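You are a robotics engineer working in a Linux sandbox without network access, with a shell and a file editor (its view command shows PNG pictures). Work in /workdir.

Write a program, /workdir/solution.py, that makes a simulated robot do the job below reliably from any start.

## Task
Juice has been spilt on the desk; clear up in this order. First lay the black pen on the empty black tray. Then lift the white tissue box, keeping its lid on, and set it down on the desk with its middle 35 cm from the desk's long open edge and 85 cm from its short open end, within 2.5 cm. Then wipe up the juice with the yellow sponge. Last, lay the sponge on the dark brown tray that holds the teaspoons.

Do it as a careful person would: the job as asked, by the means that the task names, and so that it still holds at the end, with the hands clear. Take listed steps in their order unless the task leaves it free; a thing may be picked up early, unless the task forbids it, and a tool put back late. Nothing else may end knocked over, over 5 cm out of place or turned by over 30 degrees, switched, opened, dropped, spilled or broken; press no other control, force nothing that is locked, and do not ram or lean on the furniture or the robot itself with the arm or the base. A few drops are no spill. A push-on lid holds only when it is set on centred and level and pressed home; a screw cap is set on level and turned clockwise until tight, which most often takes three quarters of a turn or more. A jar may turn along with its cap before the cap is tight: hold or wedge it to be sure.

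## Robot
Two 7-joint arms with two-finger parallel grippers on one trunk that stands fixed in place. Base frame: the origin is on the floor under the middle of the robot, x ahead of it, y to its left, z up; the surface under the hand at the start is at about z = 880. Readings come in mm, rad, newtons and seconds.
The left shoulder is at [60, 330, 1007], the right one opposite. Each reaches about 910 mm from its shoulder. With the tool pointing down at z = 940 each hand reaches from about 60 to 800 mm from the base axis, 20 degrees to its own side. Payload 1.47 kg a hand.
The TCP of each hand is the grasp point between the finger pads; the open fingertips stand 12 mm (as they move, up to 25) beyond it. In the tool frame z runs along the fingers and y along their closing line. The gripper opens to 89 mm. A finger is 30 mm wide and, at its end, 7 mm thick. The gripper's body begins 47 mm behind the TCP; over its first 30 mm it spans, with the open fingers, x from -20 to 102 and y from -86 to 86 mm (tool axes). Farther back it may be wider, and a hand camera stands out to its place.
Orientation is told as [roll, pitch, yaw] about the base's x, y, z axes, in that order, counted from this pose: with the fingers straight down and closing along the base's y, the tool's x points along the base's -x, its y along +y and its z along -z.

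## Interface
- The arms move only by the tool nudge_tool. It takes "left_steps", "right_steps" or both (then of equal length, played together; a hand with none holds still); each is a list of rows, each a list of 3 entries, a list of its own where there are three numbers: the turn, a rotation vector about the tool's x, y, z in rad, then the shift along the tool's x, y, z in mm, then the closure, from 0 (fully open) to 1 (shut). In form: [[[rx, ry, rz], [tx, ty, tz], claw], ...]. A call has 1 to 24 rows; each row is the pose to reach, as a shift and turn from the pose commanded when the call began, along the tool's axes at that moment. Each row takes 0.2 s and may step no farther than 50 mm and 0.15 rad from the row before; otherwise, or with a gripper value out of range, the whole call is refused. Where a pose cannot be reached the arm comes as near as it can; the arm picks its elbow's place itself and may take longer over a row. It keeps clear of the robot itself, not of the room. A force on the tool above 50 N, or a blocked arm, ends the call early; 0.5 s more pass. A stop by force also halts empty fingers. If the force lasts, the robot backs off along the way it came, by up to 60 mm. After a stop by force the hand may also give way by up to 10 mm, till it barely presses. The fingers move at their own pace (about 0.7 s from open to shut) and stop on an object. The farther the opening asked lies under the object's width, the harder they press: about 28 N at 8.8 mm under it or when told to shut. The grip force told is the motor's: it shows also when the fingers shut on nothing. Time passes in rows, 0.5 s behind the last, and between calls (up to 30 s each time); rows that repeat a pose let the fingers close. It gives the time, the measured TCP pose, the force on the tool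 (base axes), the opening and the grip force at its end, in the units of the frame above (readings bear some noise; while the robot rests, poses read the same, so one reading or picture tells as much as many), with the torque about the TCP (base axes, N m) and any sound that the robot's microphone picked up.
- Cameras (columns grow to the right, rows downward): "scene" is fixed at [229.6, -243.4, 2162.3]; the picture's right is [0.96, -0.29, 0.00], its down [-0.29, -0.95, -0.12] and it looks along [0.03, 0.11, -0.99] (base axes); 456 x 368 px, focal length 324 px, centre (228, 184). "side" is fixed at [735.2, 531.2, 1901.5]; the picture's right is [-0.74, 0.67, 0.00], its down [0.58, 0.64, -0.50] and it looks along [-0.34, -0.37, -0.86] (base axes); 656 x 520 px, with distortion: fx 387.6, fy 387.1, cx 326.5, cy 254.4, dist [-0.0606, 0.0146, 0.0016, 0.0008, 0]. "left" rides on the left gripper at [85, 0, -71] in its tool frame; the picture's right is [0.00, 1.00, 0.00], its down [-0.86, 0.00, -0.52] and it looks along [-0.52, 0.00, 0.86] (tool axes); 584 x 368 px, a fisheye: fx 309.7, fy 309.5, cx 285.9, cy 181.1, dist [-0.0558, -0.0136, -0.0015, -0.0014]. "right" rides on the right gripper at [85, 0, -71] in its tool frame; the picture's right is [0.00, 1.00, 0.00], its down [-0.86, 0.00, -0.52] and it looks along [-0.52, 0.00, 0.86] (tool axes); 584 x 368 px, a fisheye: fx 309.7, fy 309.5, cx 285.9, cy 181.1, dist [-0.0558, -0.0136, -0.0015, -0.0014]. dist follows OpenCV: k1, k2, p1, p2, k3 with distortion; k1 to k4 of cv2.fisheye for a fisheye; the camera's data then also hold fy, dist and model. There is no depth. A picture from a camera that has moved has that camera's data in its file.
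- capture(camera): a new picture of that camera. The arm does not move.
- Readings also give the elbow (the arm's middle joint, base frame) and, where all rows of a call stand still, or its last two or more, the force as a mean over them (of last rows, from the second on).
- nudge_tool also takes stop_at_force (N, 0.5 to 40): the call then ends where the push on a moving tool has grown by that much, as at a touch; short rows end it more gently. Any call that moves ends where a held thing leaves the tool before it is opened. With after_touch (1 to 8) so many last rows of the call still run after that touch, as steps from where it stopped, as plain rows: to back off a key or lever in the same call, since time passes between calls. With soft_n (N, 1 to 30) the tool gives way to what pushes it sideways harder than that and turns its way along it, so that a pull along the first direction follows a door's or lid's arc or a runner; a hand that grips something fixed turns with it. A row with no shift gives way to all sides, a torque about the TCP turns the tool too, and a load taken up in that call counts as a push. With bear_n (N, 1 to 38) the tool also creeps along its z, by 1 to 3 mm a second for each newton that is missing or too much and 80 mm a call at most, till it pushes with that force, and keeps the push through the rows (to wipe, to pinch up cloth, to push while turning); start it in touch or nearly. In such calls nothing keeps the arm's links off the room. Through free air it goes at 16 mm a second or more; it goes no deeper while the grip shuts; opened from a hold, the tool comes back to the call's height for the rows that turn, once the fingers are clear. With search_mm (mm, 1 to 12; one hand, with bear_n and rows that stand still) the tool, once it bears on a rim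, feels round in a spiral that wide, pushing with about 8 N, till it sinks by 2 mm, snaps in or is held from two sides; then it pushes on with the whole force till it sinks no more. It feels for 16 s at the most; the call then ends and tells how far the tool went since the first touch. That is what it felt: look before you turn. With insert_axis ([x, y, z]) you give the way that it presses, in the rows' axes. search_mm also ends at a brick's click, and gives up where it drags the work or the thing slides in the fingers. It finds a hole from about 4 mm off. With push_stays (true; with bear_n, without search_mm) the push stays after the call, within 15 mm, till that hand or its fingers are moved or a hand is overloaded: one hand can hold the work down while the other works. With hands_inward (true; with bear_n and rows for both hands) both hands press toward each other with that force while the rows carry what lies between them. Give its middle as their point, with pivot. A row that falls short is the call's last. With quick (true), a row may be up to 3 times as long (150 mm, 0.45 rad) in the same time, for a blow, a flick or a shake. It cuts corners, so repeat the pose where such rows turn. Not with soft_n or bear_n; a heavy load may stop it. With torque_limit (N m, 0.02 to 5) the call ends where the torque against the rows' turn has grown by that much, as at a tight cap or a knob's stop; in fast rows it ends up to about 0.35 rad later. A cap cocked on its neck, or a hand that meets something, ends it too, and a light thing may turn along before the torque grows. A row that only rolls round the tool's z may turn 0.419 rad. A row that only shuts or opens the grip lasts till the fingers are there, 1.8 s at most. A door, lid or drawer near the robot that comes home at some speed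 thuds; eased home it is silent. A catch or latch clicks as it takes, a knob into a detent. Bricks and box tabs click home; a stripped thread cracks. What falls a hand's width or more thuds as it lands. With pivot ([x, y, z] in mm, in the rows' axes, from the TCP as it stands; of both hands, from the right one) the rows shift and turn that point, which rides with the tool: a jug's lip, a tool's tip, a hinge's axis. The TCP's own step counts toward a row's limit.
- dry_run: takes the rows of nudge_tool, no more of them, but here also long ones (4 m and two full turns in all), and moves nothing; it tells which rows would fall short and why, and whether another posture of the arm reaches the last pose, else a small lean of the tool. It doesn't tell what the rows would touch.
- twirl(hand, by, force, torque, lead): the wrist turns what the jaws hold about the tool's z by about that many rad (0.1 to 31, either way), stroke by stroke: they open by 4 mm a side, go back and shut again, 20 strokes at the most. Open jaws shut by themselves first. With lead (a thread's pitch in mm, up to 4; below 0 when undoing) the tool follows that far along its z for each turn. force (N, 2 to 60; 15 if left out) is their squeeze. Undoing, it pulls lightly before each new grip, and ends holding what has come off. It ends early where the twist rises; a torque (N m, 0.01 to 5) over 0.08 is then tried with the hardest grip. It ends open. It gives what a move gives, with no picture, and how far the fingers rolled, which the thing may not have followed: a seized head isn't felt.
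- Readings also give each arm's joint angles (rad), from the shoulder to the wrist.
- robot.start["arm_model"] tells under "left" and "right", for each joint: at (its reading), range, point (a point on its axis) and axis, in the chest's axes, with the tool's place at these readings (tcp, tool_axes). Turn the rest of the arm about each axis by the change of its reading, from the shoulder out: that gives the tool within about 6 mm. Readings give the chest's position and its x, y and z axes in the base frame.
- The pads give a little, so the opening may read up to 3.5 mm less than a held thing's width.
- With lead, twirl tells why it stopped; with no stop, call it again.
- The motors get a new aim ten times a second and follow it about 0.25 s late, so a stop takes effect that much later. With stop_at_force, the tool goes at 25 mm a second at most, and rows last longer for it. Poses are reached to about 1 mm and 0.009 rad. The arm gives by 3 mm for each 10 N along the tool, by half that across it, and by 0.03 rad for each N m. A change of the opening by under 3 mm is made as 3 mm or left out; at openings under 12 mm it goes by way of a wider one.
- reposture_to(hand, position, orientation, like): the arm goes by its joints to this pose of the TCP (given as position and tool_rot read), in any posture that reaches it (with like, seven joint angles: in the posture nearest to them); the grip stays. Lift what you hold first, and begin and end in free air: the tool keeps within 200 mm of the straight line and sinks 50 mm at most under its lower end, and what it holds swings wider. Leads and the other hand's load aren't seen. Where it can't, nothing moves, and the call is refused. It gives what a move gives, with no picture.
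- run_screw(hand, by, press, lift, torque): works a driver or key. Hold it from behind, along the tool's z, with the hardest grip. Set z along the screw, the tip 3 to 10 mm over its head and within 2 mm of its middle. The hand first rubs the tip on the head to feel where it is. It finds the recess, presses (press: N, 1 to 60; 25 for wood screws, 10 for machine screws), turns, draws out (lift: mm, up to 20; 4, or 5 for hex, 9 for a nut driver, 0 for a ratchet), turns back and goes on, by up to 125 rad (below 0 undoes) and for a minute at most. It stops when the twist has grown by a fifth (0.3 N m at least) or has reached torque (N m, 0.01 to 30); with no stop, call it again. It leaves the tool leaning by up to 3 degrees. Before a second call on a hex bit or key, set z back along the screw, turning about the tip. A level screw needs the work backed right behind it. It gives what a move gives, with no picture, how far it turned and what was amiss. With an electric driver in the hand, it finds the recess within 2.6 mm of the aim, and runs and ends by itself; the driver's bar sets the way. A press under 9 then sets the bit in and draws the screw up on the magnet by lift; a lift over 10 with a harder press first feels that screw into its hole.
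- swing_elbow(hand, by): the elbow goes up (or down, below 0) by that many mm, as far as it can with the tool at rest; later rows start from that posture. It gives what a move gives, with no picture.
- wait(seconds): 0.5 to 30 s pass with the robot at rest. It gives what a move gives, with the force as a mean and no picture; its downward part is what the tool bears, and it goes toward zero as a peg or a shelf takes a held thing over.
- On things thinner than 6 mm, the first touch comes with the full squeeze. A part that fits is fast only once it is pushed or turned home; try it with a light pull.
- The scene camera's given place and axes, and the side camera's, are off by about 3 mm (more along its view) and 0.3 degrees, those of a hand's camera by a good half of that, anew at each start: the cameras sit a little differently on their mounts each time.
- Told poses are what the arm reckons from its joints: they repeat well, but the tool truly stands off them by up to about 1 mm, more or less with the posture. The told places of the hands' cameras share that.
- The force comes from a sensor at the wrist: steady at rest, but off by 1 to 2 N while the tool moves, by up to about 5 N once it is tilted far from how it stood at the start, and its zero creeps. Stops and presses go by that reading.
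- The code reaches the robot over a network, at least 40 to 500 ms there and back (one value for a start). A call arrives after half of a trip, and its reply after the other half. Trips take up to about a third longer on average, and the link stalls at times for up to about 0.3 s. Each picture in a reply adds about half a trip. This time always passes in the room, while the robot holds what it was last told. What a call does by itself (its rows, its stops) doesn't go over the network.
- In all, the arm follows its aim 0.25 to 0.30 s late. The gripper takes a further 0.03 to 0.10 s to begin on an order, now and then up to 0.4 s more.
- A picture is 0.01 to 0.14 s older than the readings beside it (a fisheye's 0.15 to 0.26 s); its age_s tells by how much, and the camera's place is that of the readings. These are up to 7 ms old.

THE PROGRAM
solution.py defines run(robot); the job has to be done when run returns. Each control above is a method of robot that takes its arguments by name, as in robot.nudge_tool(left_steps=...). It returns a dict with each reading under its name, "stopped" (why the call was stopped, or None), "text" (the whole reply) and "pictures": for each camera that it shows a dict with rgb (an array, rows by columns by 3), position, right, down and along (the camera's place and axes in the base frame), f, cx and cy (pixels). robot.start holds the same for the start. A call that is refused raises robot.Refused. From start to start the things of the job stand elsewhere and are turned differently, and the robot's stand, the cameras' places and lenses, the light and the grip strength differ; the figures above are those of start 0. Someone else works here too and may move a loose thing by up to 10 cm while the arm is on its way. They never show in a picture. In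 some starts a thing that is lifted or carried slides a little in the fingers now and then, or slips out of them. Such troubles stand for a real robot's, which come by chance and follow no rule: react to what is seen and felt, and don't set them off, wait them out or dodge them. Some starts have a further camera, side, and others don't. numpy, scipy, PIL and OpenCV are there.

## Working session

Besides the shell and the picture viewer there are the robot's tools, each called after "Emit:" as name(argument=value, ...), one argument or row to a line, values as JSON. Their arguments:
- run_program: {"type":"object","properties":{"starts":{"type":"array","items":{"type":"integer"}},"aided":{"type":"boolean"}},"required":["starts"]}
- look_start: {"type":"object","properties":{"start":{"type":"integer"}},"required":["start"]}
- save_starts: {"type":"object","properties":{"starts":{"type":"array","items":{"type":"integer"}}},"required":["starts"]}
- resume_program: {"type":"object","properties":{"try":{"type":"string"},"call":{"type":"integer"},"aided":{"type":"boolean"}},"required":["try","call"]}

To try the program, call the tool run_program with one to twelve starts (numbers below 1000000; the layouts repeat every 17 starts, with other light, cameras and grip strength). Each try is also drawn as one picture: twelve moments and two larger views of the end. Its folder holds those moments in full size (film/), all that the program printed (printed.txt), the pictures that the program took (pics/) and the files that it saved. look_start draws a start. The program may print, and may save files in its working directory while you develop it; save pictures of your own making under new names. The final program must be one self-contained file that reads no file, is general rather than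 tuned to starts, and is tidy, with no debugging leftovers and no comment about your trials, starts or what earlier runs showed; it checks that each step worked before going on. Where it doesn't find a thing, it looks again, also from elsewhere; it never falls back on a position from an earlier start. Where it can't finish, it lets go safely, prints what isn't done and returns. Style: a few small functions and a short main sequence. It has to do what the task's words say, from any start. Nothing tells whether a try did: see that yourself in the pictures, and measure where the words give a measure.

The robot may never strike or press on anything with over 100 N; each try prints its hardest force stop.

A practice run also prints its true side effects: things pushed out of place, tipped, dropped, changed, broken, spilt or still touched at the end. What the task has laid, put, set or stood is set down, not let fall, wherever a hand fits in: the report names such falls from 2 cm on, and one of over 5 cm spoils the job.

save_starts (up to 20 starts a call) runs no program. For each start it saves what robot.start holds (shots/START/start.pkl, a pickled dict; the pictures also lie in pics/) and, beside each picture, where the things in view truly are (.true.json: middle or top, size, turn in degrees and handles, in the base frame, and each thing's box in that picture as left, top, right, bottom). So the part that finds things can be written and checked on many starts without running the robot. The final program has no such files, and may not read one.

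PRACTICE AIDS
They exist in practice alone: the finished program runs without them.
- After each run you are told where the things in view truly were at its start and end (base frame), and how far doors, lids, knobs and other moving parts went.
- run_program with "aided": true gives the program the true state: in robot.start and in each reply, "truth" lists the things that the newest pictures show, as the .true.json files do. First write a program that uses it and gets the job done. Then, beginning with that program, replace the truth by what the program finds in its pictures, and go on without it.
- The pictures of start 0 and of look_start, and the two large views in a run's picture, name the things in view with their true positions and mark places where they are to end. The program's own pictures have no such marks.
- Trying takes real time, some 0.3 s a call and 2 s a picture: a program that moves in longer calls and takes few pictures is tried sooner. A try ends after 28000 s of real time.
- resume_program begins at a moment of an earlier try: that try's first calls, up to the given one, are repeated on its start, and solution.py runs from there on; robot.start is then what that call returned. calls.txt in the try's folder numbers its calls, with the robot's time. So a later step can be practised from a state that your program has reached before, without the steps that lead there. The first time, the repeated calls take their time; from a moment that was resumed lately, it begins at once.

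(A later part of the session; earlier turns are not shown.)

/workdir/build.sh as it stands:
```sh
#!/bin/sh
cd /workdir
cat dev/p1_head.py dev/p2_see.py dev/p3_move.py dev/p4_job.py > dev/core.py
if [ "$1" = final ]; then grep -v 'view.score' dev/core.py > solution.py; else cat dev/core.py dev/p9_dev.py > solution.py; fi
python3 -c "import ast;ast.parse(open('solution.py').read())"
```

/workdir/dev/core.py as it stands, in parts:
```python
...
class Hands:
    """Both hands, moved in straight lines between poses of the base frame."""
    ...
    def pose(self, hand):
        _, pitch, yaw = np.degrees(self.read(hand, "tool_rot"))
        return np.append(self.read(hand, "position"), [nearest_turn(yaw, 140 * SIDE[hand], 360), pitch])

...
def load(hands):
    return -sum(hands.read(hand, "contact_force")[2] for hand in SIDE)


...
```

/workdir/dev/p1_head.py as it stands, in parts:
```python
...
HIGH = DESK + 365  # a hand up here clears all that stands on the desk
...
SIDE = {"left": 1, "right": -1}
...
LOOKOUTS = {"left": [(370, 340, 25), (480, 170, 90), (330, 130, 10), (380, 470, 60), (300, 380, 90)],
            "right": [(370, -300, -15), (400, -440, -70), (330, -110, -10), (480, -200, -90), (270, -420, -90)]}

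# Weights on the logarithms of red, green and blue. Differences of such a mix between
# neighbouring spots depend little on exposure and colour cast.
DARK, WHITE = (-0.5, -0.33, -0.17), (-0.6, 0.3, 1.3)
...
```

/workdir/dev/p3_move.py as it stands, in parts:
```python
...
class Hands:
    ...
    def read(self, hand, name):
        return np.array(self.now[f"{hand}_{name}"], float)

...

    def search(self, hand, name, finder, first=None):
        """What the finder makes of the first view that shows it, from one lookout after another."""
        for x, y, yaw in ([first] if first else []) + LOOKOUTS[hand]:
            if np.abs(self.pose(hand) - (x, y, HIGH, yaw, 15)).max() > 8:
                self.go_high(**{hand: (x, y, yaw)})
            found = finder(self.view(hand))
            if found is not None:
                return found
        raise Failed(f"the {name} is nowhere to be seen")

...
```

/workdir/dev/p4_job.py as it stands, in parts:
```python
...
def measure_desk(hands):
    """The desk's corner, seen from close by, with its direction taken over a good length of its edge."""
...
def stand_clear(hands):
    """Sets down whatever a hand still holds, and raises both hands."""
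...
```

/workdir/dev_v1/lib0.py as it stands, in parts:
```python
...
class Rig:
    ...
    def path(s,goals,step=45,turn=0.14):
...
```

```bash
cd /workdir && cat dev/p4_job.py
```

```text
# ---------------------------------------------------------------- the job

def measure_desk(hands):
    """The desk's corner, seen from close by, with its direction taken over a good length of its edge."""
    corner = hands.search("left", "desk's corner", find_corner)
    left, right = ((60, -120), (110, -FROM_SHORT_END)) @ axes(corner[2]) + corner[:2]
    hands.go_high(left=(*left, 90), right=(*right, -10))
    corner = hands.search("left", "desk's corner", find_corner, (*left, 90))
    edge = find_edge(hands.view("right"), corner[2] + np.arange(-1.5, 1.6, 0.25))
    if edge is not None and abs(heading(corner - edge) - 90 - corner[2]) < 1.5:
        corner[2] = heading(corner - edge) - 90
    return corner


def close_in(hands, place, poses, look, heights):
    """Comes down over a thing in stages, following it with the cameras. Gives its place, or None if it is lost."""
    for height in heights:
        for _ in range(3):
            hands.move(poses(place, height))
            before, place = place, look(place)
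            if place is None:
                return None
            if same_place(place, before):
                break
    hands.move(poses(place, heights[-1]))
    return place


def hover(hands, hand, place, finder):
    """Brings one hand close over a thing, ready to take it; tells whether it is still in sight."""
    return close_in(hands, place, lambda spot, height: {hand: (*spot[:2], DESK + height, easy_yaw(hand, spot), 0)},
                    lambda near: finder(hands.view(hand), near), (160, 90)) is not None


def holds_pen(hands):
    return 5 < hands.read("right", "grip_width") < 17


def on_tray(pen, tray):
    """How far both of the pen's ends lie inside the black tray."""
    return margin(pen[:2] + np.outer([-70, 70], unit(pen[2])), tray, BLACK_TRAY.size).min()


def seek_pen(hands, desk, tray, fallen):
    """The pen's place on the desk; if none shows there, the place on the tray where it seems to have fallen."""
    def finder(view):
        pen = find_pen(view, desk, tray)
        return fallen if pen is None else pen

    return hands.search("right", "pen", finder)


def pick_pen(hands):
    """Feels down to what the pen lies on and shuts the fingers just above it; tells whether they hold the pen."""
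    touch = hands.feel_down("right", tip_length(40) - 3)
    hands.level("right", touch + 2)
    if touch < tip_length(40) + 20:
        hands.grip("right", 0)
    return holds_pen(hands)


def lay_pen(hands, tray, unloaded):
    """Takes the gripped pen to the middle of the tray. A grip by feel alone may have caught the tray's rim:
    given what the hand bore before such a grip, anything heavier than a pen is set straight back."""
    rest = tip_length(0) + TRAY_FLOOR
    hands.level("right", rest + LIFT, 12)
    if (unloaded is None or hands.weigh("right") < unloaded + 0.6) and holds_pen(hands):
        hands.move({"right": (*tray[:2], *hands.pose("right")[2:])}, 25)
    if holds_pen(hands):
        hands.level("right", hands.feel_down("right", rest - 3) + 2)


def put_pen_on_tray(hands, desk):
    way = hands.locate("right", BLACK_TRAY)[:2] + (0, 40) - SHOULDER["right"]
    above = (*SHOULDER["right"] + way * min(1, HIGH_REACH / np.linalg.norm(way)), -90)
    tray, fallen, lifted = hands.locate("right", BLACK_TRAY, above), None, False
    _, empty = map_tray(hands.view("right"), tray)
    for attempt in range(TRIES):
        pen = seek_pen(hands, desk, tray, fallen)
        if on_tray(pen, tray) > 12:
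            return
        hands.opening["right"] = 40
        in_sight = hover(hands, "right", pen, lambda view, near: find_pen(view, desk, tray, near))
        unloaded = None if in_sight else hands.weigh("right")
        if (in_sight or attempt > 0) and pick_pen(hands):
            lay_pen(hands, tray, unloaded)
            lifted = True
        laid, pen = holds_pen(hands), hands.pose("right")[[0, 1, 3]]
        hands.let_go("right", 35)
        tray = hands.locate("right", BLACK_TRAY, above)
        if laid and on_tray(pen, tray) > 30:
            return
        fallen = find_pen_on_tray(hands.view("right"), tray, empty) if lifted else None
    raise Failed("the pen couldn't be brought to the tray")


def box_poses(box, height, gap=20):
    """Poses on either side of the box: the open fingers slant toward it, their tips that far from its walls."""
    across = nearest_turn(box[2] + 90, 90)
    reach = (BOX_SPAN / 2 + gap) * unit(across)
    return {hand: (*(box[:2] + side * reach), DESK + height, across - 90 + 90 * side, 45)
            for hand, side in SIDE.items()}


def see_box(hands, near):
    """The mean of the places at which the two hands' cameras see the box, or None."""
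    seen = [place for place in (find(hands.view(hand), BOX, near) for hand in SIDE) if place is not None]
    return np.mean([(x, y, nearest_turn(angle, seen[0][2])) for x, y, angle in seen], axis=0) if seen else None


def between_hands(hands):
    """The place of a box that lies between the hands."""
    left, right = (hands.read(hand, "position")[:2] for hand in SIDE)
    return np.append((left + right) / 2, heading(left - right) - 90)


def load(hands):
    return -sum(hands.read(hand, "contact_force")[2] for hand in SIDE)


def press_box(hands, shift=None, stride=14):
    """Presses the box between the hands while they shift that far; tells whether it is still clamped."""
    def span():
        return hands.read("left", "position") - hands.read("right", "position")

    press = dict(bear_n=22, hands_inward=True, pivot=(span() / 2 @ hands.frame("right")[1]).tolist())
    if shift is None:
        hands.play({hand: [hands.pose(hand)] * 8 for hand in SIDE}, **press)
    else:
        hands.move({hand: hands.pose(hand) + (*shift, 0, 0) for hand in SIDE}, stride, **press)
    squeeze = np.linalg.norm(hands.read("left", "contact_force") - hands.read("right", "contact_force")) / 2
    return squeeze > 10 and abs(np.linalg.norm(span()) - BOX_SPAN) < 7


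def carry_box(hands, box, goal):
    """Lifts the box that stands between the fingers, takes it on while its weight is felt, and sets it down."""
    empty = load(hands)
    hands.move(box_poses(box, BOX_GRIP, 1), 6)
    clamped = press_box(hands)
    goal = goal + between_hands(hands)[:2] - box[:2]
    clamped = clamped and press_box(hands, (0, 0, LIFT), 7)
    for legs in range(int(np.linalg.norm(goal - box[:2]) / 80) + 1, 0, -1):
        if clamped and load(hands) > empty + 1:
            clamped = press_box(hands, (*(goal - between_hands(hands)[:2]) / legs, 0))
    if clamped:
        press_box(hands, (0, 0, BOX_GRIP - 1 - np.mean([hands.height(hand) for hand in SIDE])), 6)


def shift_box(hands, box, goal):
    """One try at taking the box to the goal. Ends with the hands above it, and gives the place between them."""
    box = close_in(hands, box, box_poses, lambda near: see_box(hands, near), (150, 95))
    if box is not None and hands.move(box_poses(box, BOX_GRIP), 6, stop_at_force=7):
        carry_box(hands, box, goal)
    box, height = between_hands(hands), hands.height("left")
    for gap in (12, 20):
        hands.move(box_poses(box, height, gap), 6)
    hands.move(box_poses(box, 150, 30), 30)
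    return box


def move_box(hands, desk):
    goal = desk[:2] + (FROM_LONG_EDGE, -FROM_SHORT_END) @ axes(desk[2])
    box = hands.locate("right", BOX, LOOKOUTS["right"][2])
    for _ in range(TRIES):
        box = see_box(hands, shift_box(hands, box, goal))
        if box is None:
            hands.go_high(left=LOOKOUTS["left"][0], right=LOOKOUTS["right"][2])
            box = hands.locate("right", BOX, LOOKOUTS["right"][2])
        if np.linalg.norm(box[:2] - goal) < 11:
            return
    raise Failed("the box couldn't be set down at its place")


def holds_sponge(hands):
    return hands.read("left", "grip_force") > 2.5 and hands.read("left", "grip_width") > 30


def pick_sponge(hands, height=SPONGE_GRIP):
    """Takes up the sponge, unless the left hand holds it already."""
    for _ in range(TRIES):
        if holds_sponge(hands):
            return
        if hands.height("left") < 130:
            hands.let_go("left", 80)
        sponge = hands.locate("left", SPONGE)
        hands.opening["left"] = 80
        if (hover(hands, "left", sponge, lambda view, near: find(view, SPONGE, near))
                and hands.feel_down("left", height) < height + 6):
            hands.grip("left", 42)
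            hands.level("left", height + LIFT, 12)
    if not holds_sponge(hands):
        raise Failed("the sponge couldn't be picked up")


def carry_sponge(hands, x, y, yaw=90, stride=25, **options):
    """Moves the sponge at its present height, if it is still held."""
    if holds_sponge(hands):
        hands.move({"left": (x, y, hands.pose("left")[2], yaw, 0)}, stride, **options)


def wipe_over(hands, points):
    """Presses the sponge on the desk and takes it to and fro over the points, in overlapping lanes."""
    (near, right), (far, left) = points.min(axis=0), points.max(axis=0)
    lanes = np.linspace(right - 5, left + 5, int((left - right) / 50) + 2)
    first, *stops = [(x, y) for y in lanes for x in (near - 12, far + 12, near - 12)]
    carry_sponge(hands, *first)
    if holds_sponge(hands):
        hands.feel_down("left", SPONGE_GRIP, 3)
        for stop in stops:
            carry_sponge(hands, *stop, stride=14, bear_n=5)
        hands.level("left", SPONGE_GRIP + LIFT, 12)


def wipe_juice(hands):
    """The left hand wipes and then stands aside, while the right hand's camera looks for what is left."""
    wet = hands.search("left", "juice", find_juice)
    x, y = (wet.min(axis=0) + wet.max(axis=0)) / 2
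    area, size = np.array([x, y, 0]), np.ptp(wet, axis=0) + 70
    hands.go_high(right=(x, y - 330, -10))
    for _ in range(TRIES):
        pick_sponge(hands)
        wipe_over(hands, wet)
        carry_sponge(hands, x, y + size[1] / 2 + 75)
        if holds_sponge(hands):
            patches = [points for points, _, _ in orange_patches(hands.view("right"), area, 150, 0.07)
                       if margin(points.mean(axis=0), area, size) > 0]
            if not patches:
                return
            wet = np.vstack(patches)
    raise Failed("some juice is left")


def put_sponge_on_tray(hands, spot):
    for _ in range(TRIES):
        pick_sponge(hands, SPONGE_GRIP + 10)  # if it has slipped, it may lie across the rim
        carry_sponge(hands, *spot[:2], nearest_turn(spot[2], 100))
        if holds_sponge(hands):
            hands.feel_down("left", SPONGE_GRIP + TRAY_FLOOR - 1)
        hands.let_go("left", 78)
        tray, _ = hands.search("left", BROWN_TRAY.name, find_brown_tray, LOOKOUTS["left"][1])
        if margin(hands.locate("left", SPONGE, LOOKOUTS["left"][1]), tray, BROWN_TRAY.size) > 55:
            return
    raise Failed("the sponge couldn't be brought to the tray")


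def stand_clear(hands):
    """Sets down whatever a hand still holds, and raises both hands."""
    for hand, holds in (("left", holds_sponge), ("right", holds_pen)):
        if holds(hands):
            hands.feel_down(hand, tip_length(0))
            hands.let_go(hand, hands.opening[hand] + 35)
    hands.go_high(left=LOOKOUTS["left"][0], right=LOOKOUTS["right"][0])


def run(robot):
    hands = Hands(robot)
    to_do = ["pen onto the black tray", "tissue box to its place", "wiping up the juice", "sponge onto the brown tray"]
    try:
        stand_clear(hands)
        desk = measure_desk(hands)
        put_pen_on_tray(hands, desk)
        to_do.pop(0)
        move_box(hands, desk)
        to_do.pop(0)
        stand_clear(hands)
        _, spot = hands.search("left", BROWN_TRAY.name, find_brown_tray, LOOKOUTS["left"][1])
        wipe_juice(hands)
        to_do.pop(0)
        put_sponge_on_tray(hands, spot)
    except (Failed, robot.Refused) as trouble:
        print(f"Stopped: {trouble}. Not done: {', '.join(to_do)}.")
    stand_clear(hands)
```

```bash
cd /workdir && ls; ls -d runs/* 2>/dev/null | tail -20; cat dev/p9_dev.py; cat dev/post.py; cat tr.sh
```

```text
build.sh
dev
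dev_v1
final_v1.py
lv.py
mont.py
mp.py
pics
runs
shots
solution.py
start0
summ.py
tab.py
tr.sh
runs/020_start4003
runs/020_start5004
runs/020_start6005
runs/020_start7006
runs/020_start8007
runs/021_start112
runs/021_start8007
runs/022_start10201
runs/022_start102011
runs/022_start112213
runs/022_start122400
runs/022_start20403
runs/022_start30605
runs/022_start40807
runs/022_start51009
runs/022_start61215
runs/022_start71416
runs/022_start81606
runs/022_start91808
runs/023_start40807


# ======== development logging
import pickle as _pk, traceback as _tb, inspect as _ins
_LOG=[]; _OUT=[]
def _say(*a): _OUT.append(' '.join(str(x) for x in a))
def _caller():
    return '/'.join(f.function for f in _ins.stack(0)[2:8][::-1] if f.function not in('_run','run','move','play','<listcomp>','<genexpr>','<lambda>','<module>','close_in','hover','finder','search','locate','w','level') and f.filename==_ins.stack(0)[0].filename)
class _Spy:
    def __init__(s,robot): s.r=robot; s.start=robot.start; s.Refused=robot.Refused; s.n=0; s.last=robot.start
    def __getattr__(s,name):
        def call(**k):
            r=getattr(s.r,name)(**k); s.n+=1
            if name=='capture':
                _LOG.append(dict(n=s.n,cam=k['camera'],pic=r['pictures'][k['camera']],truth=r.get('truth'),who=_caller(),now={a:b for a,b in s.last.items() if a not in('pictures','truth','text')}))
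                _say(s.n,'capture',k['camera'],_caller())
            elif name=='dry_run': _say(s.n,'dry',r['text'][:300])
            else:
                s.last=r
                hs=[h for h in SIDE if h+'_steps' in k or k.get('hand')==h] or ['right']
                t=r['text']; extra=t[t.find('chest axes'):].split('\n')[1:]
                extra=[x for x in extra if x and not x.startswith(('stops so far','hardest'))]
                _say(s.n,'t%.1f'%r['t'],_caller(),*['%s %s %d,%d F%s w%.1f/%.1f e%d'%(h[0].upper(),r[h+'_position'],round(np.degrees(r[h+'_tool_rot'][2])),round(np.degrees(r[h+'_tool_rot'][1])),r[h+'_contact_force'],r[h+'_grip_width'],r[h+'_grip_force'],r[h+'_elbow'][2])+(' T%s'%r[h+'_ft_torque'] if 'hands_inward' in k else '') for h in hs],'; '.join(x.replace('the force on the tool changed by as much as was asked; the commanded pose now lies on the row\'s line, as far along as the tool got','touch') for x in extra)[:260])
            return r
        return call
def _wrap(fn):
    def w(view,*a,**k):
        p=fn(view,*a,**k); msg=''
        if fn.__name__.startswith('find_pen'):
            T=[t for t in (_LOG[-1]['truth'] or []) if t['name']=='pen']; msg='near' if len(a)>2 else ''
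            if fn.__name__!='find_pen': msg='fallen'
            if T: msg+=' true %s %s'%(T[0].get('centre'),T[0].get('yaw',''))
            _LOG[-1].setdefault('finds',[]).append((fn.__name__[5:],a,k,p))
        if a and isinstance(a[0],Thing):
            msg=a[0].name; T=[t for t in (_LOG[-1]['truth'] or []) if t['name']==a[0].name]
            if T: msg+=' true %s %s'%(T[0].get('centre',T[0].get('top')),T[0].get('yaw',''))
            _LOG[-1].setdefault('finds',[]).append((a[0].name,a[1:],k,p))
        _say('      ',fn.__name__,None if p is None else (np.round(p,1).tolist() if np.size(p)<7 else np.round(p.mean(0)).tolist()),'score',np.round(getattr(view,'score',0),3),msg)
        return p
    return w
find_pen_on_tray,find,find_corner,find_edge,find_juice,find_pen,find_brown_tray=map(_wrap,(find_pen_on_tray,find,find_corner,find_edge,find_juice,find_pen,find_brown_tray))
_md=measure_desk
def measure_desk(h):
    d=_md(h); _say('       desk',d.round(2).tolist(),'goal',(d[:2]+(350,-850)@axes(d[2])).round(1).tolist()); return d
_run=run
def run(robot):
    try: _run(_Spy(robot))
    except BaseException: _say(_tb.format_exc()); print(_tb.format_exc()[-300:])
    finally:
        open('trace.txt','w').write('\n'.join(_OUT)+'\n')
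        _pk.dump(_LOG,open('log.pkl','wb'))
import pickle,glob,numpy as np
np.set_printoptions(linewidth=200,precision=2,suppress=True)
S={int(d.split('/')[1]):pickle.load(open(d,'rb')) for d in glob.glob('shots/*/start.pkl')}
for h in ('left','right'):
    J=np.array([s[h+'_joint angles'] for s in S.values()]); P=np.array([s[h+'_position'] for s in S.values()]); R=np.array([s[h+'_tool_rot'] for s in S.values()]); med=np.median(J,0)
    ok=np.abs(J-med).max(1)<1.0
    print(h,len(J),'range',np.array(S[7]['arm_model'][h]['range']).T.tolist(),'\n median',med,'\n min',J[ok].min(0),'\n max',J[ok].max(0),'\n pos',P.min(0),P.max(0),'rot',np.abs(R).max(0))
    for k,s,o in zip(S,S.values(),ok):
        if not o: print('  odd',k,k%17,np.array(s[h+'_joint angles']),np.array(s[h+'_position']).round(),np.array(s[h+'_elbow']).round())
#!/bin/sh
# tr.sh run [from [to]]
grep -v capture /workdir/runs/$1/trace.txt | sed 's/put_pen_on_tray/ppt/; s/move_box.shift_box/sb/;s/wipe_juice/wj/;s/put_sponge_on_tray/pst/' | cut -c1-${W:-190} | sed -n "${2:-1},${3:-999}p"
```

Emit:
look_start(
  start=40807,
)

```text
t: 0.0
left_position: [454.6, 336.1, 1128.9]
left_tool_rot: [0.0, 0.0, 0.0]
left_contact_force: [0.0, 0.0, 0.0]
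left_ft_torque: [0.0, 0.0, 0.0]
left_grip_width: 88.9
left_grip_force: 0.0
left_joint angles: [-1.297, -0.546, 0.915, 1.826, 0.426, 1.662, 2.723]
left_elbow: [66.0, 199.1, 1274.0]
right_position: [377.8, -103.5, 1195.4]
right_tool_rot: [0.0, 0.0, 0.0]
right_contact_force: [0.0, 0.0, 0.0]
right_ft_torque: [0.0, 0.0, 0.0]
right_grip_width: 88.9
right_grip_force: 0.2
right_joint angles: [0.82, -0.209, -0.164, 1.597, -0.035, 1.752, -2.489]
right_elbow: [59.0, -342.9, 1303.8]
chest position: [-0.0, -0.1, 1007.1]
chest axes: [[1.0, 0.0, 0.0], [0.0, 1.0, 0.0], [0.0, 0.0, 1.0]]
pictures: runs/028_start40807/pics/000_scene.png, runs/028_start40807/pics/000_right.png, runs/028_start40807/pics/000_left.png, runs/028_start40807/pics/000_side.png
```

View /workdir/runs/028_start40807/pics/000_side.png

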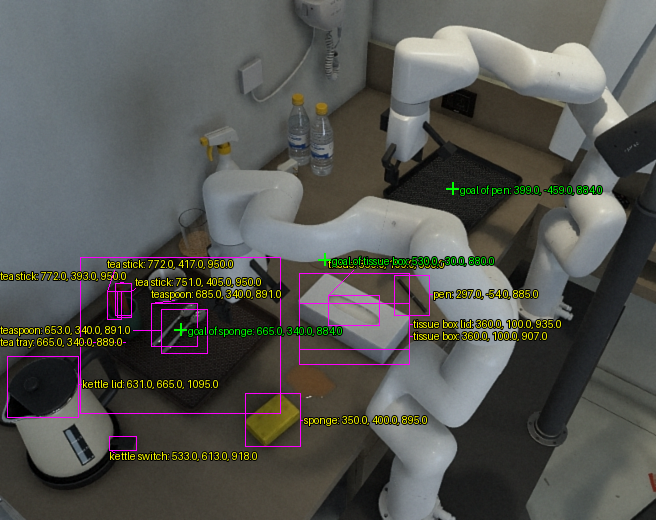

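```bash
cd /workdir && python3 dev/post.py; ./tr.sh 023_start40807 1 14
```

```text
left 78 range [[-3.05433, -2.02458, -3.05433, -0.05236, -3.05433, -1.65806, -3.05433], [3.05433, 2.05949, 3.05433, 3.15905, 3.05433, 3.10669, 3.05433]] 
 median [ 0.93 -0.39 -0.31  1.82 -0.1   1.7  -2.48] 
 min [ 0.61 -0.84 -0.84  1.48 -0.5   1.54 -2.68] 
 max [ 1.52 -0.14  0.04  2.13  0.01  1.89 -2.32] 
 pos [ 317.2   82.3 1111.9] [ 454.6  336.1 1219.8] rot [0.01 0.   0.  ]
  odd 40807 7 [-1.3  -0.55  0.92  1.83  0.43  1.66  2.72] [ 455.  336. 1129.] [  66.  199. 1274.]
right 78 range [[-3.05433, -2.02458, -3.05433, -0.05236, -3.05433, -1.65806, -3.05433], [3.05433, 2.05949, 3.05433, 3.15905, 3.05433, 3.10669, 3.05433]] 
 median [ 1.15 -0.44 -0.43  1.85 -0.18  1.71 -2.42] 
 min [ 0.29 -0.72 -0.87  1.49 -0.54  1.51 -2.62] 
 max [ 1.64  0.07  0.23  2.1   0.01  1.96 -2.3 ] 
 pos [ 318.6 -269.2 1111.3] [ 488.8  -33.9 1220.4] rot [0.01 0.   0.01]
1 t2.2 stand_clear/go_high L [370.0, 340.0, 1244.5] 25,15 F[-0.9, -0.3, 0.1] w88.9/0.0 e1269 R [369.1, -300.0, 1245.1] -15,15 F[-0.2, 0.1, -0.3] w88.9/0.0 e1304 
       find_edge [177.7, 339.5, 0.0] score 377.486 
       find_corner [177.7, 813.5, 0.0] score 1.319 
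3 t6.3 measure_desk/measure_desk/go_high L [259.2, 634.5, 1245.2] 79,15 F[-0.6, -0.7, 0.3] w88.9/0.0 e1272 R [299.5, -71.5, 1244.8] -11,15 F[-0.2, 0.0, -0.2] w88.9/0.1 e1304 
4 t7.4 measure_desk/measure_desk/go_high L [257.9, 636.2, 1244.2] 80,15 F[-0.6, -0.5, 0.4] w88.9/0.1 e1272 
       find_edge [180.1, 636.0, 0.0] score 290.383 
       find_corner [180.1, 814.0, 0.0] score 1.555 
       find_edge [180.2, -71.9, -0.2] score 700.678 
       desk [180.13, 814.03, 0.01] goal [530.2, -35.9]
7 t11.5 ppt/go_high R [370.3, -299.8, 1245.2] -15,15 F[-0.2, 0.3, 0.0] w88.9/0.0 e1304 
       find [398.7, -462.2, 84.0] score 0.995 black tray true [399.0, -459.0, 884.0] 84.0
9 t16.5 ppt/go_high R [398.4, -422.4, 1245.7] -90,15 F[-0.2, 0.1, 0.2] w88.9/0.0 e1302 
       find [398.8, -458.3, 84.0] score 0.994 black tray true [399.0, -459.0, 884.0] 84.0
12 t21.8 ppt/seek_pen/go_high R [370.8, -300.1, 1244.5] -15,15 F[0.0, -0.1, -0.2] w88.9/0.0 e1304 
```

```bash
cd /workdir && cat > dev/post2.py <<'E'
import pickle,glob,numpy as np,sys,collections
sys.path.insert(0,'.')
np.set_printoptions(linewidth=200,precision=2,suppress=True)
import __main__
__main__.Thing=collections.namedtuple("Thing","name size levels colour contrast")
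class U(pickle.Unpickler):
    def find_class(s,m,n):
        if n=='Thing': return __main__.Thing
        return super().find_class(m,n)
R={'left':[],'right':[]}
for f in sorted(glob.glob('runs/*/log.pkl')):
    try: L=U(open(f,'rb')).load()
    except Exception as e: continue
    if not L or 'now' not in L[0]: continue
    n=L[0]['now']
    if np.abs(np.array(n['left_position'])-(370,340,1245)).max()>5: continue
    for h in R: R[h].append((f,n[h+'_joint angles']))
for h in R:
    J=np.array([j for _,j in R[h]]); m=np.median(J,0); d=np.abs(J-m).max(1)
    print(h,len(J),m,np.sort(d)[-8:]); ok=d<1.2; print(J[ok].min(0),J[ok].max(0))
    for (f,j),x in zip(R[h],d):
        if x>0.5: print('  ',f,np.array(j))
E
python3 dev/post2.py
```

```text
left 84 [ 0.69 -0.21 -0.64  1.36  0.    2.18 -2.63] [0.38 0.49 0.49 0.49 0.49 0.67 0.71 5.57]
[ 0.33 -0.47 -0.97  1.33 -0.22  2.18 -2.7 ] [ 1.4  -0.17 -0.36  1.36  0.06  2.22 -2.31]
   runs/012_start26/log.pkl [ 1.4  -0.47 -0.97  1.35 -0.22  2.22 -2.31]
   runs/014_start47/log.pkl [ 1.36 -0.45 -0.97  1.35 -0.2   2.21 -2.34]
   runs/023_start40807/log.pkl [-1.79 -0.57  0.97  1.31  0.49  2.37  2.94]
right 84 [ 0.97 -0.23 -0.74  1.35 -0.03  2.19 -2.64] [0.46 0.47 0.47 0.5  0.54 0.61 0.61 0.61]
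[ 0.36 -0.39 -0.98  1.32 -0.17  2.18 -2.77] [ 1.44 -0.16 -0.28  1.36  0.06  2.21 -2.44]
   runs/010_start13/log.pkl [ 0.36 -0.16 -0.28  1.35  0.06  2.19 -2.76]
   runs/011_start13/log.pkl [ 0.36 -0.16 -0.28  1.35  0.05  2.19 -2.76]
   runs/012_start24/log.pkl [ 0.36 -0.16 -0.28  1.35  0.06  2.19 -2.77]
   runs/014_start47/log.pkl [ 0.43 -0.16 -0.34  1.34  0.05  2.19 -2.75]
```

```bash
cd /workdir && python3 - <<'E'
import re
p='dev/p1_head.py'; s=open(p).read()
s=s.replace('''(480, -200, -90), (270, -420, -90)]}
''','''(480, -200, -90), (270, -420, -90)]}
# Either arm's joint angles (rad) at its first lookout, in the posture that leaves the wrist room for the whole job.
POSTURE = (0.85, -0.2, -0.7, 1.35, 0.0, 2.2, -2.6)
''')
open(p,'w').write(s)
p='dev/p3_move.py'; s=open(p).read()
s=s.replace('''    def search(self, hand, name, finder, first=None):
''','''    def take_posture(self, hand):
        """Brings the arm of a raised hand into the working posture, if it stands in another."""
        if np.abs(self.read(hand, "joint angles") - POSTURE).max() > 1:
            x, y, yaw = LOOKOUTS[hand][0]
            self.now = self.robot.reposture_to(hand=hand, position=[x, y, HIGH], like=list(POSTURE),
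                                               orientation=np.radians([0, 15, yaw]).tolist())

    def search(self, hand, name, finder, first=None):
''')
open(p,'w').write(s)
p='dev/p4_job.py'; s=open(p).read()
s=s.replace('''        stand_clear(hands)
        desk = measure_desk(hands)
''','''        stand_clear(hands)
        for hand in SIDE:
            hands.take_posture(hand)
        desk = measure_desk(hands)
''')
open(p,'w').write(s)
E
./build.sh; grep -n POSTURE solution.py
```

```text
31:POSTURE = (0.85, -0.2, -0.7, 1.35, 0.0, 2.2, -2.6)
417:        if np.abs(self.read(hand, "joint angles") - POSTURE).max() > 1:
419:            self.now = self.robot.reposture_to(hand=hand, position=[x, y, HIGH], like=list(POSTURE),
```

Emit:
run_program(
  starts=[40807],
  aided=true,
)

```text
start 40807: the program ran to its end; ended at 205 s after 89 calls; force stops 0; side effects: none; picture: runs/029_start40807/film.png
truly, at the start (base frame, mm): pen middle [297.0, -54.0, 885.0], turned -25.0 degrees; black tray top [399.0, -459.0, 884.0], turned 84.0 degrees; tissue box middle [360.0, 100.0, 907.0], turned 180.0 degrees; desk top top [541.0, 23.0, 880.0], turned -180.0 degrees; sponge middle [350.0, 400.0, 895.0]; brown tray top [665.0, 340.0, 884.0], turned 180.0 degrees; teaspoon middle [653.0, 340.0, 891.0], turned -90.0 degrees; tissue box lid middle [360.0, 100.0, 935.0], turned 180.0 degrees; tea tray middle [665.0, 340.0, 889.0], turned 180.0 degrees; tissue middle [360.0, 100.0, 930.0], its own corners [[455.0, 146.0, 930.0], [265.0, 146.0, 930.0], [265.0, 54.0, 930.0], [455.0, 54.0, 930.0]], 100% lying open; teaspoon middle [685.0, 340.0, 891.0], turned -90.0 degrees; tea stick middle [751.0, 405.0, 950.0], turned 180.0 degrees; kettle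 switch middle [533.0, 613.0, 918.0], turned to 0.0 degrees (shut 0.0, open 14.0); tea stick middle [772.0, 393.0, 950.0], turned 180.0 degrees; tea stick middle [772.0, 417.0, 950.0], turned 180.0 degrees; kettle lid middle [631.0, 665.0, 1095.0], turned to -0.0 degrees (shut 0.0, open 82.0)
truly, at the end (base frame, mm): pen middle [398.0, -460.0, 889.0], turned -25.0 degrees; black tray top [399.0, -459.0, 884.0], turned 84.0 degrees; tissue box middle [534.0, -37.0, 907.0], turned 178.0 degrees; desk top top [541.0, 23.0, 880.0], turned -180.0 degrees; sponge middle [568.0, 272.0, 899.0]; brown tray top [665.0, 340.0, 884.0], turned -180.0 degrees; serving tray middle [399.0, -459.0, 889.0], turned 84.0 degrees; lid middle [750.0, -320.0, 1090.0], turned 180.0 degrees; tissue box lid middle [534.0, -37.0, 935.0], turned 178.0 degrees; tissue middle [534.0, -37.0, 930.0], its own corners [[629.0, 7.0, 930.0], [439.0, 10.0, 930.0], [438.0, -82.0, 930.0], [628.0, -85.0, 930.0]], 100% lying open; kettle lid middle [631.0, 665.0, 1095.0], turned to -0.0 degrees (shut 0.0, open 82.0)
truly, parts that move: kettle switch turns from 0 (shut) to 14 (open) degrees: 0 at the start, 0 to 0 on the way, 0 at the end; kettle lid turns from 0 (shut) to 82 (open) degrees: -0 at the start, -0 to -0 on the way, -0 at the end; top drawer slides from 0 (shut) to 370 (open) mm: 0 at the start, 0 to 0 on the way, 0 at the end; middle drawer slides from 0 (shut) to 370 (open) mm: 0 at the start, 0 to 0 on the way, 0 at the end; socket switch turns from -7 (shut) to 7 (open) degrees: -7 at the start, -7 to -7 on the way, -7 at the end; spray bottle trigger turns from 0 (shut) to 20 (open) degrees: -0 at the start, -0 to -0 on the way, -0 at the end
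```

```bash
cd /workdir && ./tr.sh 029_start40807 1 16; python3 summ.py 029
```

```text
1 t2.2 stand_clear/go_high L [370.0, 340.3, 1245.4] 25,15 F[-0.8, -0.2, 0.0] w88.9/0.0 e1269 R [370.5, -300.4, 1245.5] -15,15 F[0.1, 0.1, -0.2] w88.9/0.0 e1304 
2 t9.5 take_posture L [370.3, 339.8, 1245.0] 25,15 F[-0.8, -0.1, -0.2] w88.9/0.1 e1300 
       find_edge [178.6, 339.5, 0.0] score 405.371 
       find_corner [178.6, 813.5, 0.0] score 1.331 
4 t14.4 measure_desk/measure_desk/go_high L [238.8, 693.6, 1245.5] 90,15 F[-0.3, -0.8, 0.0] w88.9/0.1 e1265 R [287.9, -36.2, 1244.1] -10,15 F[0.0, 0.0, 0.0] w88.9/0.0 e1302 
       find_edge [180.9, 692.4, 0.0] score 256.115 
       find_corner [180.9, 814.4, 0.0] score 1.65 
       find_edge [180.9, -36.6, -0.2] score 761.262 
       desk [180.89, 814.35, -0.0] goal [530.9, -35.7]
7 t19.2 ppt/go_high R [370.7, -300.0, 1244.5] -15,15 F[-0.4, 0.0, 0.0] w88.9/0.0 e1304 
       find [397.7, -461.1, 84.0] score 0.995 black tray true [399.0, -459.0, 884.0] 84.0
9 t24.2 ppt/go_high R [398.3, -421.2, 1245.7] -90,15 F[0.0, 0.2, 0.2] w88.9/0.0 e1302 
       find [398.2, -459.1, 83.0] score 0.994 black tray true [399.0, -459.0, 884.0] 84.0
12 t29.8 ppt/seek_pen/go_high R [370.0, -299.4, 1245.2] -15,15 F[0.1, -0.1, 0.2] w88.9/0.0 e1304 
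       find_pen [296.9, -55.9, 153.0] score 0.747  true [297.0, -54.0, 885.0] -25.0
14 t34.2 ppt R [296.7, -55.7, 1039.3] -27,0 F[0.1, 0.0, 0.3] w40.2/0.1 e1297 
029/40807 pick 1 box 1 sp 1 wipe 2 el 1223 F23 corne1.33 black0.99 pen0.75 near0.72 box0.82 brown0.84 juice0.22 spong0.94   
```

View /workdir/runs/029_start40807/film.png

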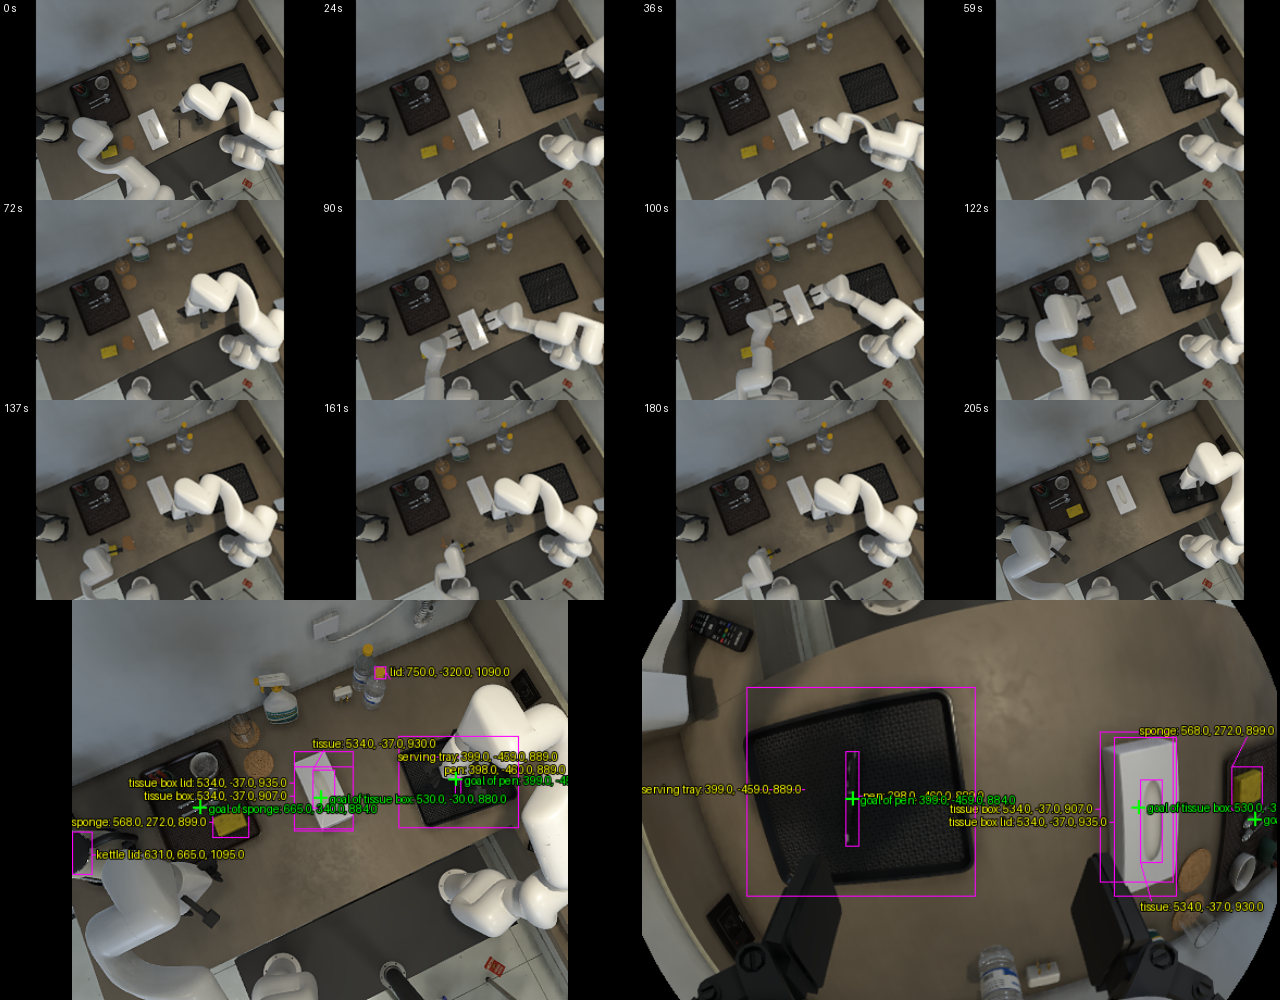

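```bash
cd /workdir && cat > dev/t_post.py <<'E'

def run(robot):
    hands=Hands(robot); stand_clear(hands)
    out=[]
    cases=[('right',(455,-336,1150),(-1.3,-.55,.92,1.83,.43,1.66,2.72)),
           ('right',(455,-300,1150),(2.6,-.55,-1.9,1.83,-.43,1.66,-2.0)),
           ('right',(360,-150,1150),(-1.3,-.3,1.3,1.83,.43,1.66,2.72)),
           ('right',(420,-100,1200),(-2.0,.4,2.6,1.8,0,1.7,-2.4)),
           ('right',(420,-250,1150),(1.1,-.4,-.4,1.8,2.9,-1.6,.7)),
           ('left',(420,250,1150),(-2.0,.4,2.6,1.8,0,1.7,-2.4)),
           ('left',(360,140,1150),(-1.3,-.3,1.3,1.83,.43,1.66,2.72)),
           ('left',(450,300,1150),(2.6,-.55,-1.9,1.83,-.43,1.66,-2.0)),
           ('left',(420,200,1150),(1.1,-.4,-.4,1.8,2.9,-1.6,.7)),
           ('left',(430,400,1150),(-.5,-.4,.2,1.8,.2,1.7,2.8))]
    for h,p,like in cases:
        try: hands.now=robot.reposture_to(hand=h,position=list(p),orientation=[0,0,0],like=list(like))
        except robot.Refused as e: print(h,p,'setup refused',str(e)[:100]); continue
        a=hands.read(h,'joint angles').round(1).tolist(); e=hands.read(h,'elbow').round().tolist()
        stand_clear(hands); b=hands.read(h,'joint angles').round(1).tolist(); pb=hands.pose(h).round().tolist()
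        try: hands.take_posture(h); m=''
        except robot.Refused as x: m='REFUSED '+str(x)[:200]
        print(h,a,e,'\n   ',b,pb,'\n   ',hands.read(h,'joint angles').round(1).tolist(),hands.pose(h).round().tolist(),hands.now['stopped'],m)
E
cat dev/core.py dev/t_post.py > solution.py
```

```text
(no output)
```

Emit:
run_program(
  starts=[7],
  aided=true,
)

```text
start 7: the program ran to its end; ended at 101 s after 27 calls; force stops 0; side effects: none; picture: runs/030_start7/film.png
truly, at the start (base frame, mm): pen middle [297.0, -54.0, 885.0], turned -25.0 degrees; black tray top [399.0, -459.0, 884.0], turned 84.0 degrees; tissue box middle [360.0, 100.0, 907.0], turned 180.0 degrees; desk top top [541.0, 22.0, 880.0], turned 180.0 degrees; sponge middle [350.0, 400.0, 895.0]; brown tray top [665.0, 340.0, 884.0], turned 180.0 degrees; tissue box lid middle [360.0, 100.0, 935.0], turned 180.0 degrees; tissue middle [360.0, 100.0, 930.0], its own corners [[455.0, 146.0, 930.0], [265.0, 146.0, 930.0], [265.0, 54.0, 930.0], [455.0, 54.0, 930.0]], 100% lying open; lid middle [750.0, -320.0, 1090.0], turned 180.0 degrees; coaster middle [710.0, 115.0, 883.0], turned -165.0 degrees
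truly, at the end (base frame, mm): pen middle [297.0, -54.0, 885.0], turned -25.0 degrees; black tray top [399.0, -459.0, 884.0], turned 84.0 degrees; tissue box middle [360.0, 100.0, 907.0], turned 180.0 degrees; desk top top [541.0, 22.0, 880.0], turned 180.0 degrees; sponge middle [350.0, 400.0, 895.0]; brown tray top [665.0, 340.0, 884.0], turned 180.0 degrees; tissue box lid middle [360.0, 100.0, 935.0], turned 180.0 degrees; serving tray middle [399.0, -459.0, 889.0], turned 84.0 degrees; tissue middle [360.0, 100.0, 930.0], its own corners [[455.0, 146.0, 930.0], [265.0, 146.0, 930.0], [265.0, 54.0, 930.0], [455.0, 54.0, 930.0]], 100% lying open; lid middle [750.0, -320.0, 1090.0], turned 180.0 degrees; kettle lid middle [631.0, 664.0, 1095.0], turned to -0.0 degrees (shut 0.0, open 82.0)
truly, parts that move: kettle lid turns from 0 (shut) to 82 (open) degrees: -0 at the start, -0 to -0 on the way, -0 at the end; dryer mains switch turns from -7 (shut) to 7 (open) degrees: -7 at the start, -7 to -7 on the way, -7 at the end; spray bottle trigger turns from 0 (shut) to 20 (open) degrees: -0 at the start, -0 to -0 on the way, -0 at the end; kettle switch turns from 0 (shut) to 14 (open) degrees: 0 at the start, 0 to 0 on the way, 0 at the end
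right [-1.3, -0.5, 0.9, 1.7, 0.4, 1.7, 2.8] [68.0, -211.0, 1280.0] 
    [-1.7, -0.6, 1.0, 1.3, 0.5, 2.4, 2.9] [370.0, -300.0, 1245.0, -15.0, 15.0] 
    [0.9, -0.2, -0.7, 1.3, -0.0, 2.2, -2.7] [370.0, -300.0, 1245.0, -15.0, 15.0] None 
right [1.8, -0.9, -0.9, 1.7, -0.8, 2.0, -2.4] [153.0, -523.0, 1214.0] 
    [1.8, -0.7, -1.0, 1.3, -0.4, 2.3, -2.1] [370.0, -300.0, 1246.0, -15.0, 15.0] 
    [1.8, -0.7, -1.0, 1.3, -0.4, 2.3, -2.1] [370.0, -300.0, 1246.0, -15.0, 15.0] None 
right [-1.0, -0.9, 0.8, 1.8, 0.6, 1.9, 3.0] [-18.0, -137.0, 1220.0] 
    [-1.8, -0.7, 0.9, 1.3, 0.6, 2.4, 2.8] [369.0, -301.0, 1245.0, -15.0, 15.0] 
    [0.9, -0.2, -0.7, 1.3, -0.0, 2.2, -2.7] [370.0, -300.0, 1245.0, -15.0, 15.0] None 
right [-1.7, 0.1, 2.4, 1.4, -0.1, 1.8, -2.5] [97.0, -327.0, 1302.0] 
    [-1.9, 0.3, 2.3, 1.4, -0.1, 2.2, -2.5] [369.0, -300.0, 1244.0, -15.0, 15.0] 
    [0.9, -0.2, -0.7, 1.3, -0.0, 2.2, -2.7] [370.0, -300.0, 1245.0, -15.0, 15.0] None 
right [1.0, -0.4, -0.5, 1.8, -0.2, 1.7, -2.7] [40.0, -405.0, 1294.0] 
    [0.9, -0.2, -0.7, 1.4, -0.0, 2.2, -2.7] [370.0, -300.0, 1245.0, -15.0, 15.0] 
    [0.9, -0.2, -0.7, 1.4, -0.0, 2.2, -2.7] [370.0, -300.0, 1245.0, -15.0, 15.0] None 
left [-1.9, 0.5, 2.4, 1.8, -0.3, 1.7, -2.6] [58.0, 438.0, 1284.0] 
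    [-2.0, 0.3, 2.2, 1.4, -0.1, 2.2, -2.5] [369.0, 340.0, 1245.0, 25.0, 15.0] 
    [0.9, -0.2, -0.8, 1.4, -0.0, 2.2, -2.6] [370.0, 340.0, 1246.0, 25.0, 15.0] None 
left [-1.0, -0.9, 0.8, 1.8, 0.7, 1.9, 3.0] [-16.0, 134.0, 1218.0] 
    [-2.0, -0.7, 0.9, 1.3, 0.6, 2.5, 2.8] [370.0, 340.0, 1245.0, 25.0, 15.0] 
    [0.9, -0.2, -0.8, 1.4, -0.0, 2.2, -2.6] [370.0, 340.0, 1245.0, 25.0, 15.0] None 
left [1.8, -0.9, -0.9, 1.7, -0.7, 2.0, -2.4] [151.0, 525.0, 1212.0] 
    [1.7, -0.7, -0.9, 1.3, -0.4, 2.3, -2.1] [370.0, 339.0, 1245.0, 25.0, 15.0] 
    [1.7, -0.7, -0.9, 1.3, -0.4, 2.3, -2.1] [370.0, 339.0, 1245.0, 25.0, 15.0] None 
left [0.9, -0.3, -0.4, 1.8, -0.1, 1.6, -2.7] [48.0, 380.0, 1300.0] 
    [0.7, -0.2, -0.7, 1.4, -0.0, 2.2, -2.6] [369.0, 340.0, 1245.0, 25.0, 15.0] 
    [0.7, -0.2, -0.7, 1.4, -0.0, 2.2, -2.6] [369.0, 340.0, 1245.0, 25.0, 15.0] None 
left [-0.5, -0.3, 0.2, 1.8, 0.1, 1.6, 2.9] [29.0, 299.0, 1301.0] 
    [-1.6, -0.5, 1.0, 1.3, 0.4, 2.3, 3.1] [370.0, 341.0, 1245.0, 25.0, 15.0] 
    [0.8, -0.2, -0.7, 1.4, -0.0, 2.2, -2.6] [370.0, 340.0, 1245.0, 25.0, 15.0] None
```

```bash
cd /workdir && sed -i 's/- POSTURE).max() > 1:/- POSTURE).max() > 0.7:/' dev/p3_move.py && ./build.sh final && cp solution.py final_v2.py && md5sum solution.py && wc solution.py && awk 'length>120' solution.py; grep -n "open(\|pickle\|truth\|print" solution.py; python3 -m pyflakes solution.py 2>&1 | head; cat dev/fin.py
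```

```text
139cfaabaf7e72e6ab91f5e6db59b933  solution.py
  703  4035 32235 solution.py
113:        counts, which leaves the footprint of an upright thing that stands out in this colour."""
702:        print(f"Stopped: {trouble}. Not done: {', '.join(to_do)}.")
python3.13: No module named pyflakes
# fin.py RUN : juice before/after from the try's own pictures, and the number of pen picks
import sys,glob,json,cv2,numpy as np,re
sys.path.insert(0,'dev'); from core import *
def load(f):
    p={k:(np.array(v) if isinstance(v,list) else v) for k,v in json.load(open(f[:-4]+'.json')).items()}
    p['rgb']=cv2.imread(f)[...,::-1].copy(); return p
cols=[]
for d in sorted(glob.glob(f'runs/{sys.argv[1]}*'),key=lambda d:int(d.split('start')[1])):
    L=sorted(glob.glob(d+'/pics/*_left.png')); R=sorted(glob.glob(d+'/pics/*_right.png'))
    first=load(L[1]); pts=find_juice(View(first,[])); c=(pts.min(0)+pts.max(0))/2
    col=[]
    for p in (first,load(R[-1]),load(L[-1])):
        g=grid(c,110,1.5); red=cv2.GaussianBlur(View(p,[]).flat(RED,g),(0,0),2); red-=np.nanmedian(red)
        px,_=project(p,np.dstack([g,np.full(g.shape[:2],880.)]))
        im=np.clip(cv2.remap(p['rgb'],px,None,cv2.INTER_CUBIC)[...,::-1]*1.7,0,255).astype(np.uint8)
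        col+=[im] if p is first else [im,cv2.applyColorMap(np.uint8(np.clip(np.nan_to_num(red)/0.12*200+50,0,255)),cv2.COLORMAP_JET)]
    col=np.vstack(col); cv2.putText(col,d.split('start')[1],(3,14),0,0.5,(0,0,0),1); cols.append(col)
    calls=open(d+'/calls.txt').read().split('\n')
    print(d[5:],'calls',len(calls)-1,'waits at',[l.split()[0] for l in calls if l.endswith('wait')],repr(open(d+'/printed.txt').read()[:200]))
cv2.imwrite('pics/fin.png',np.hstack(cols))
```

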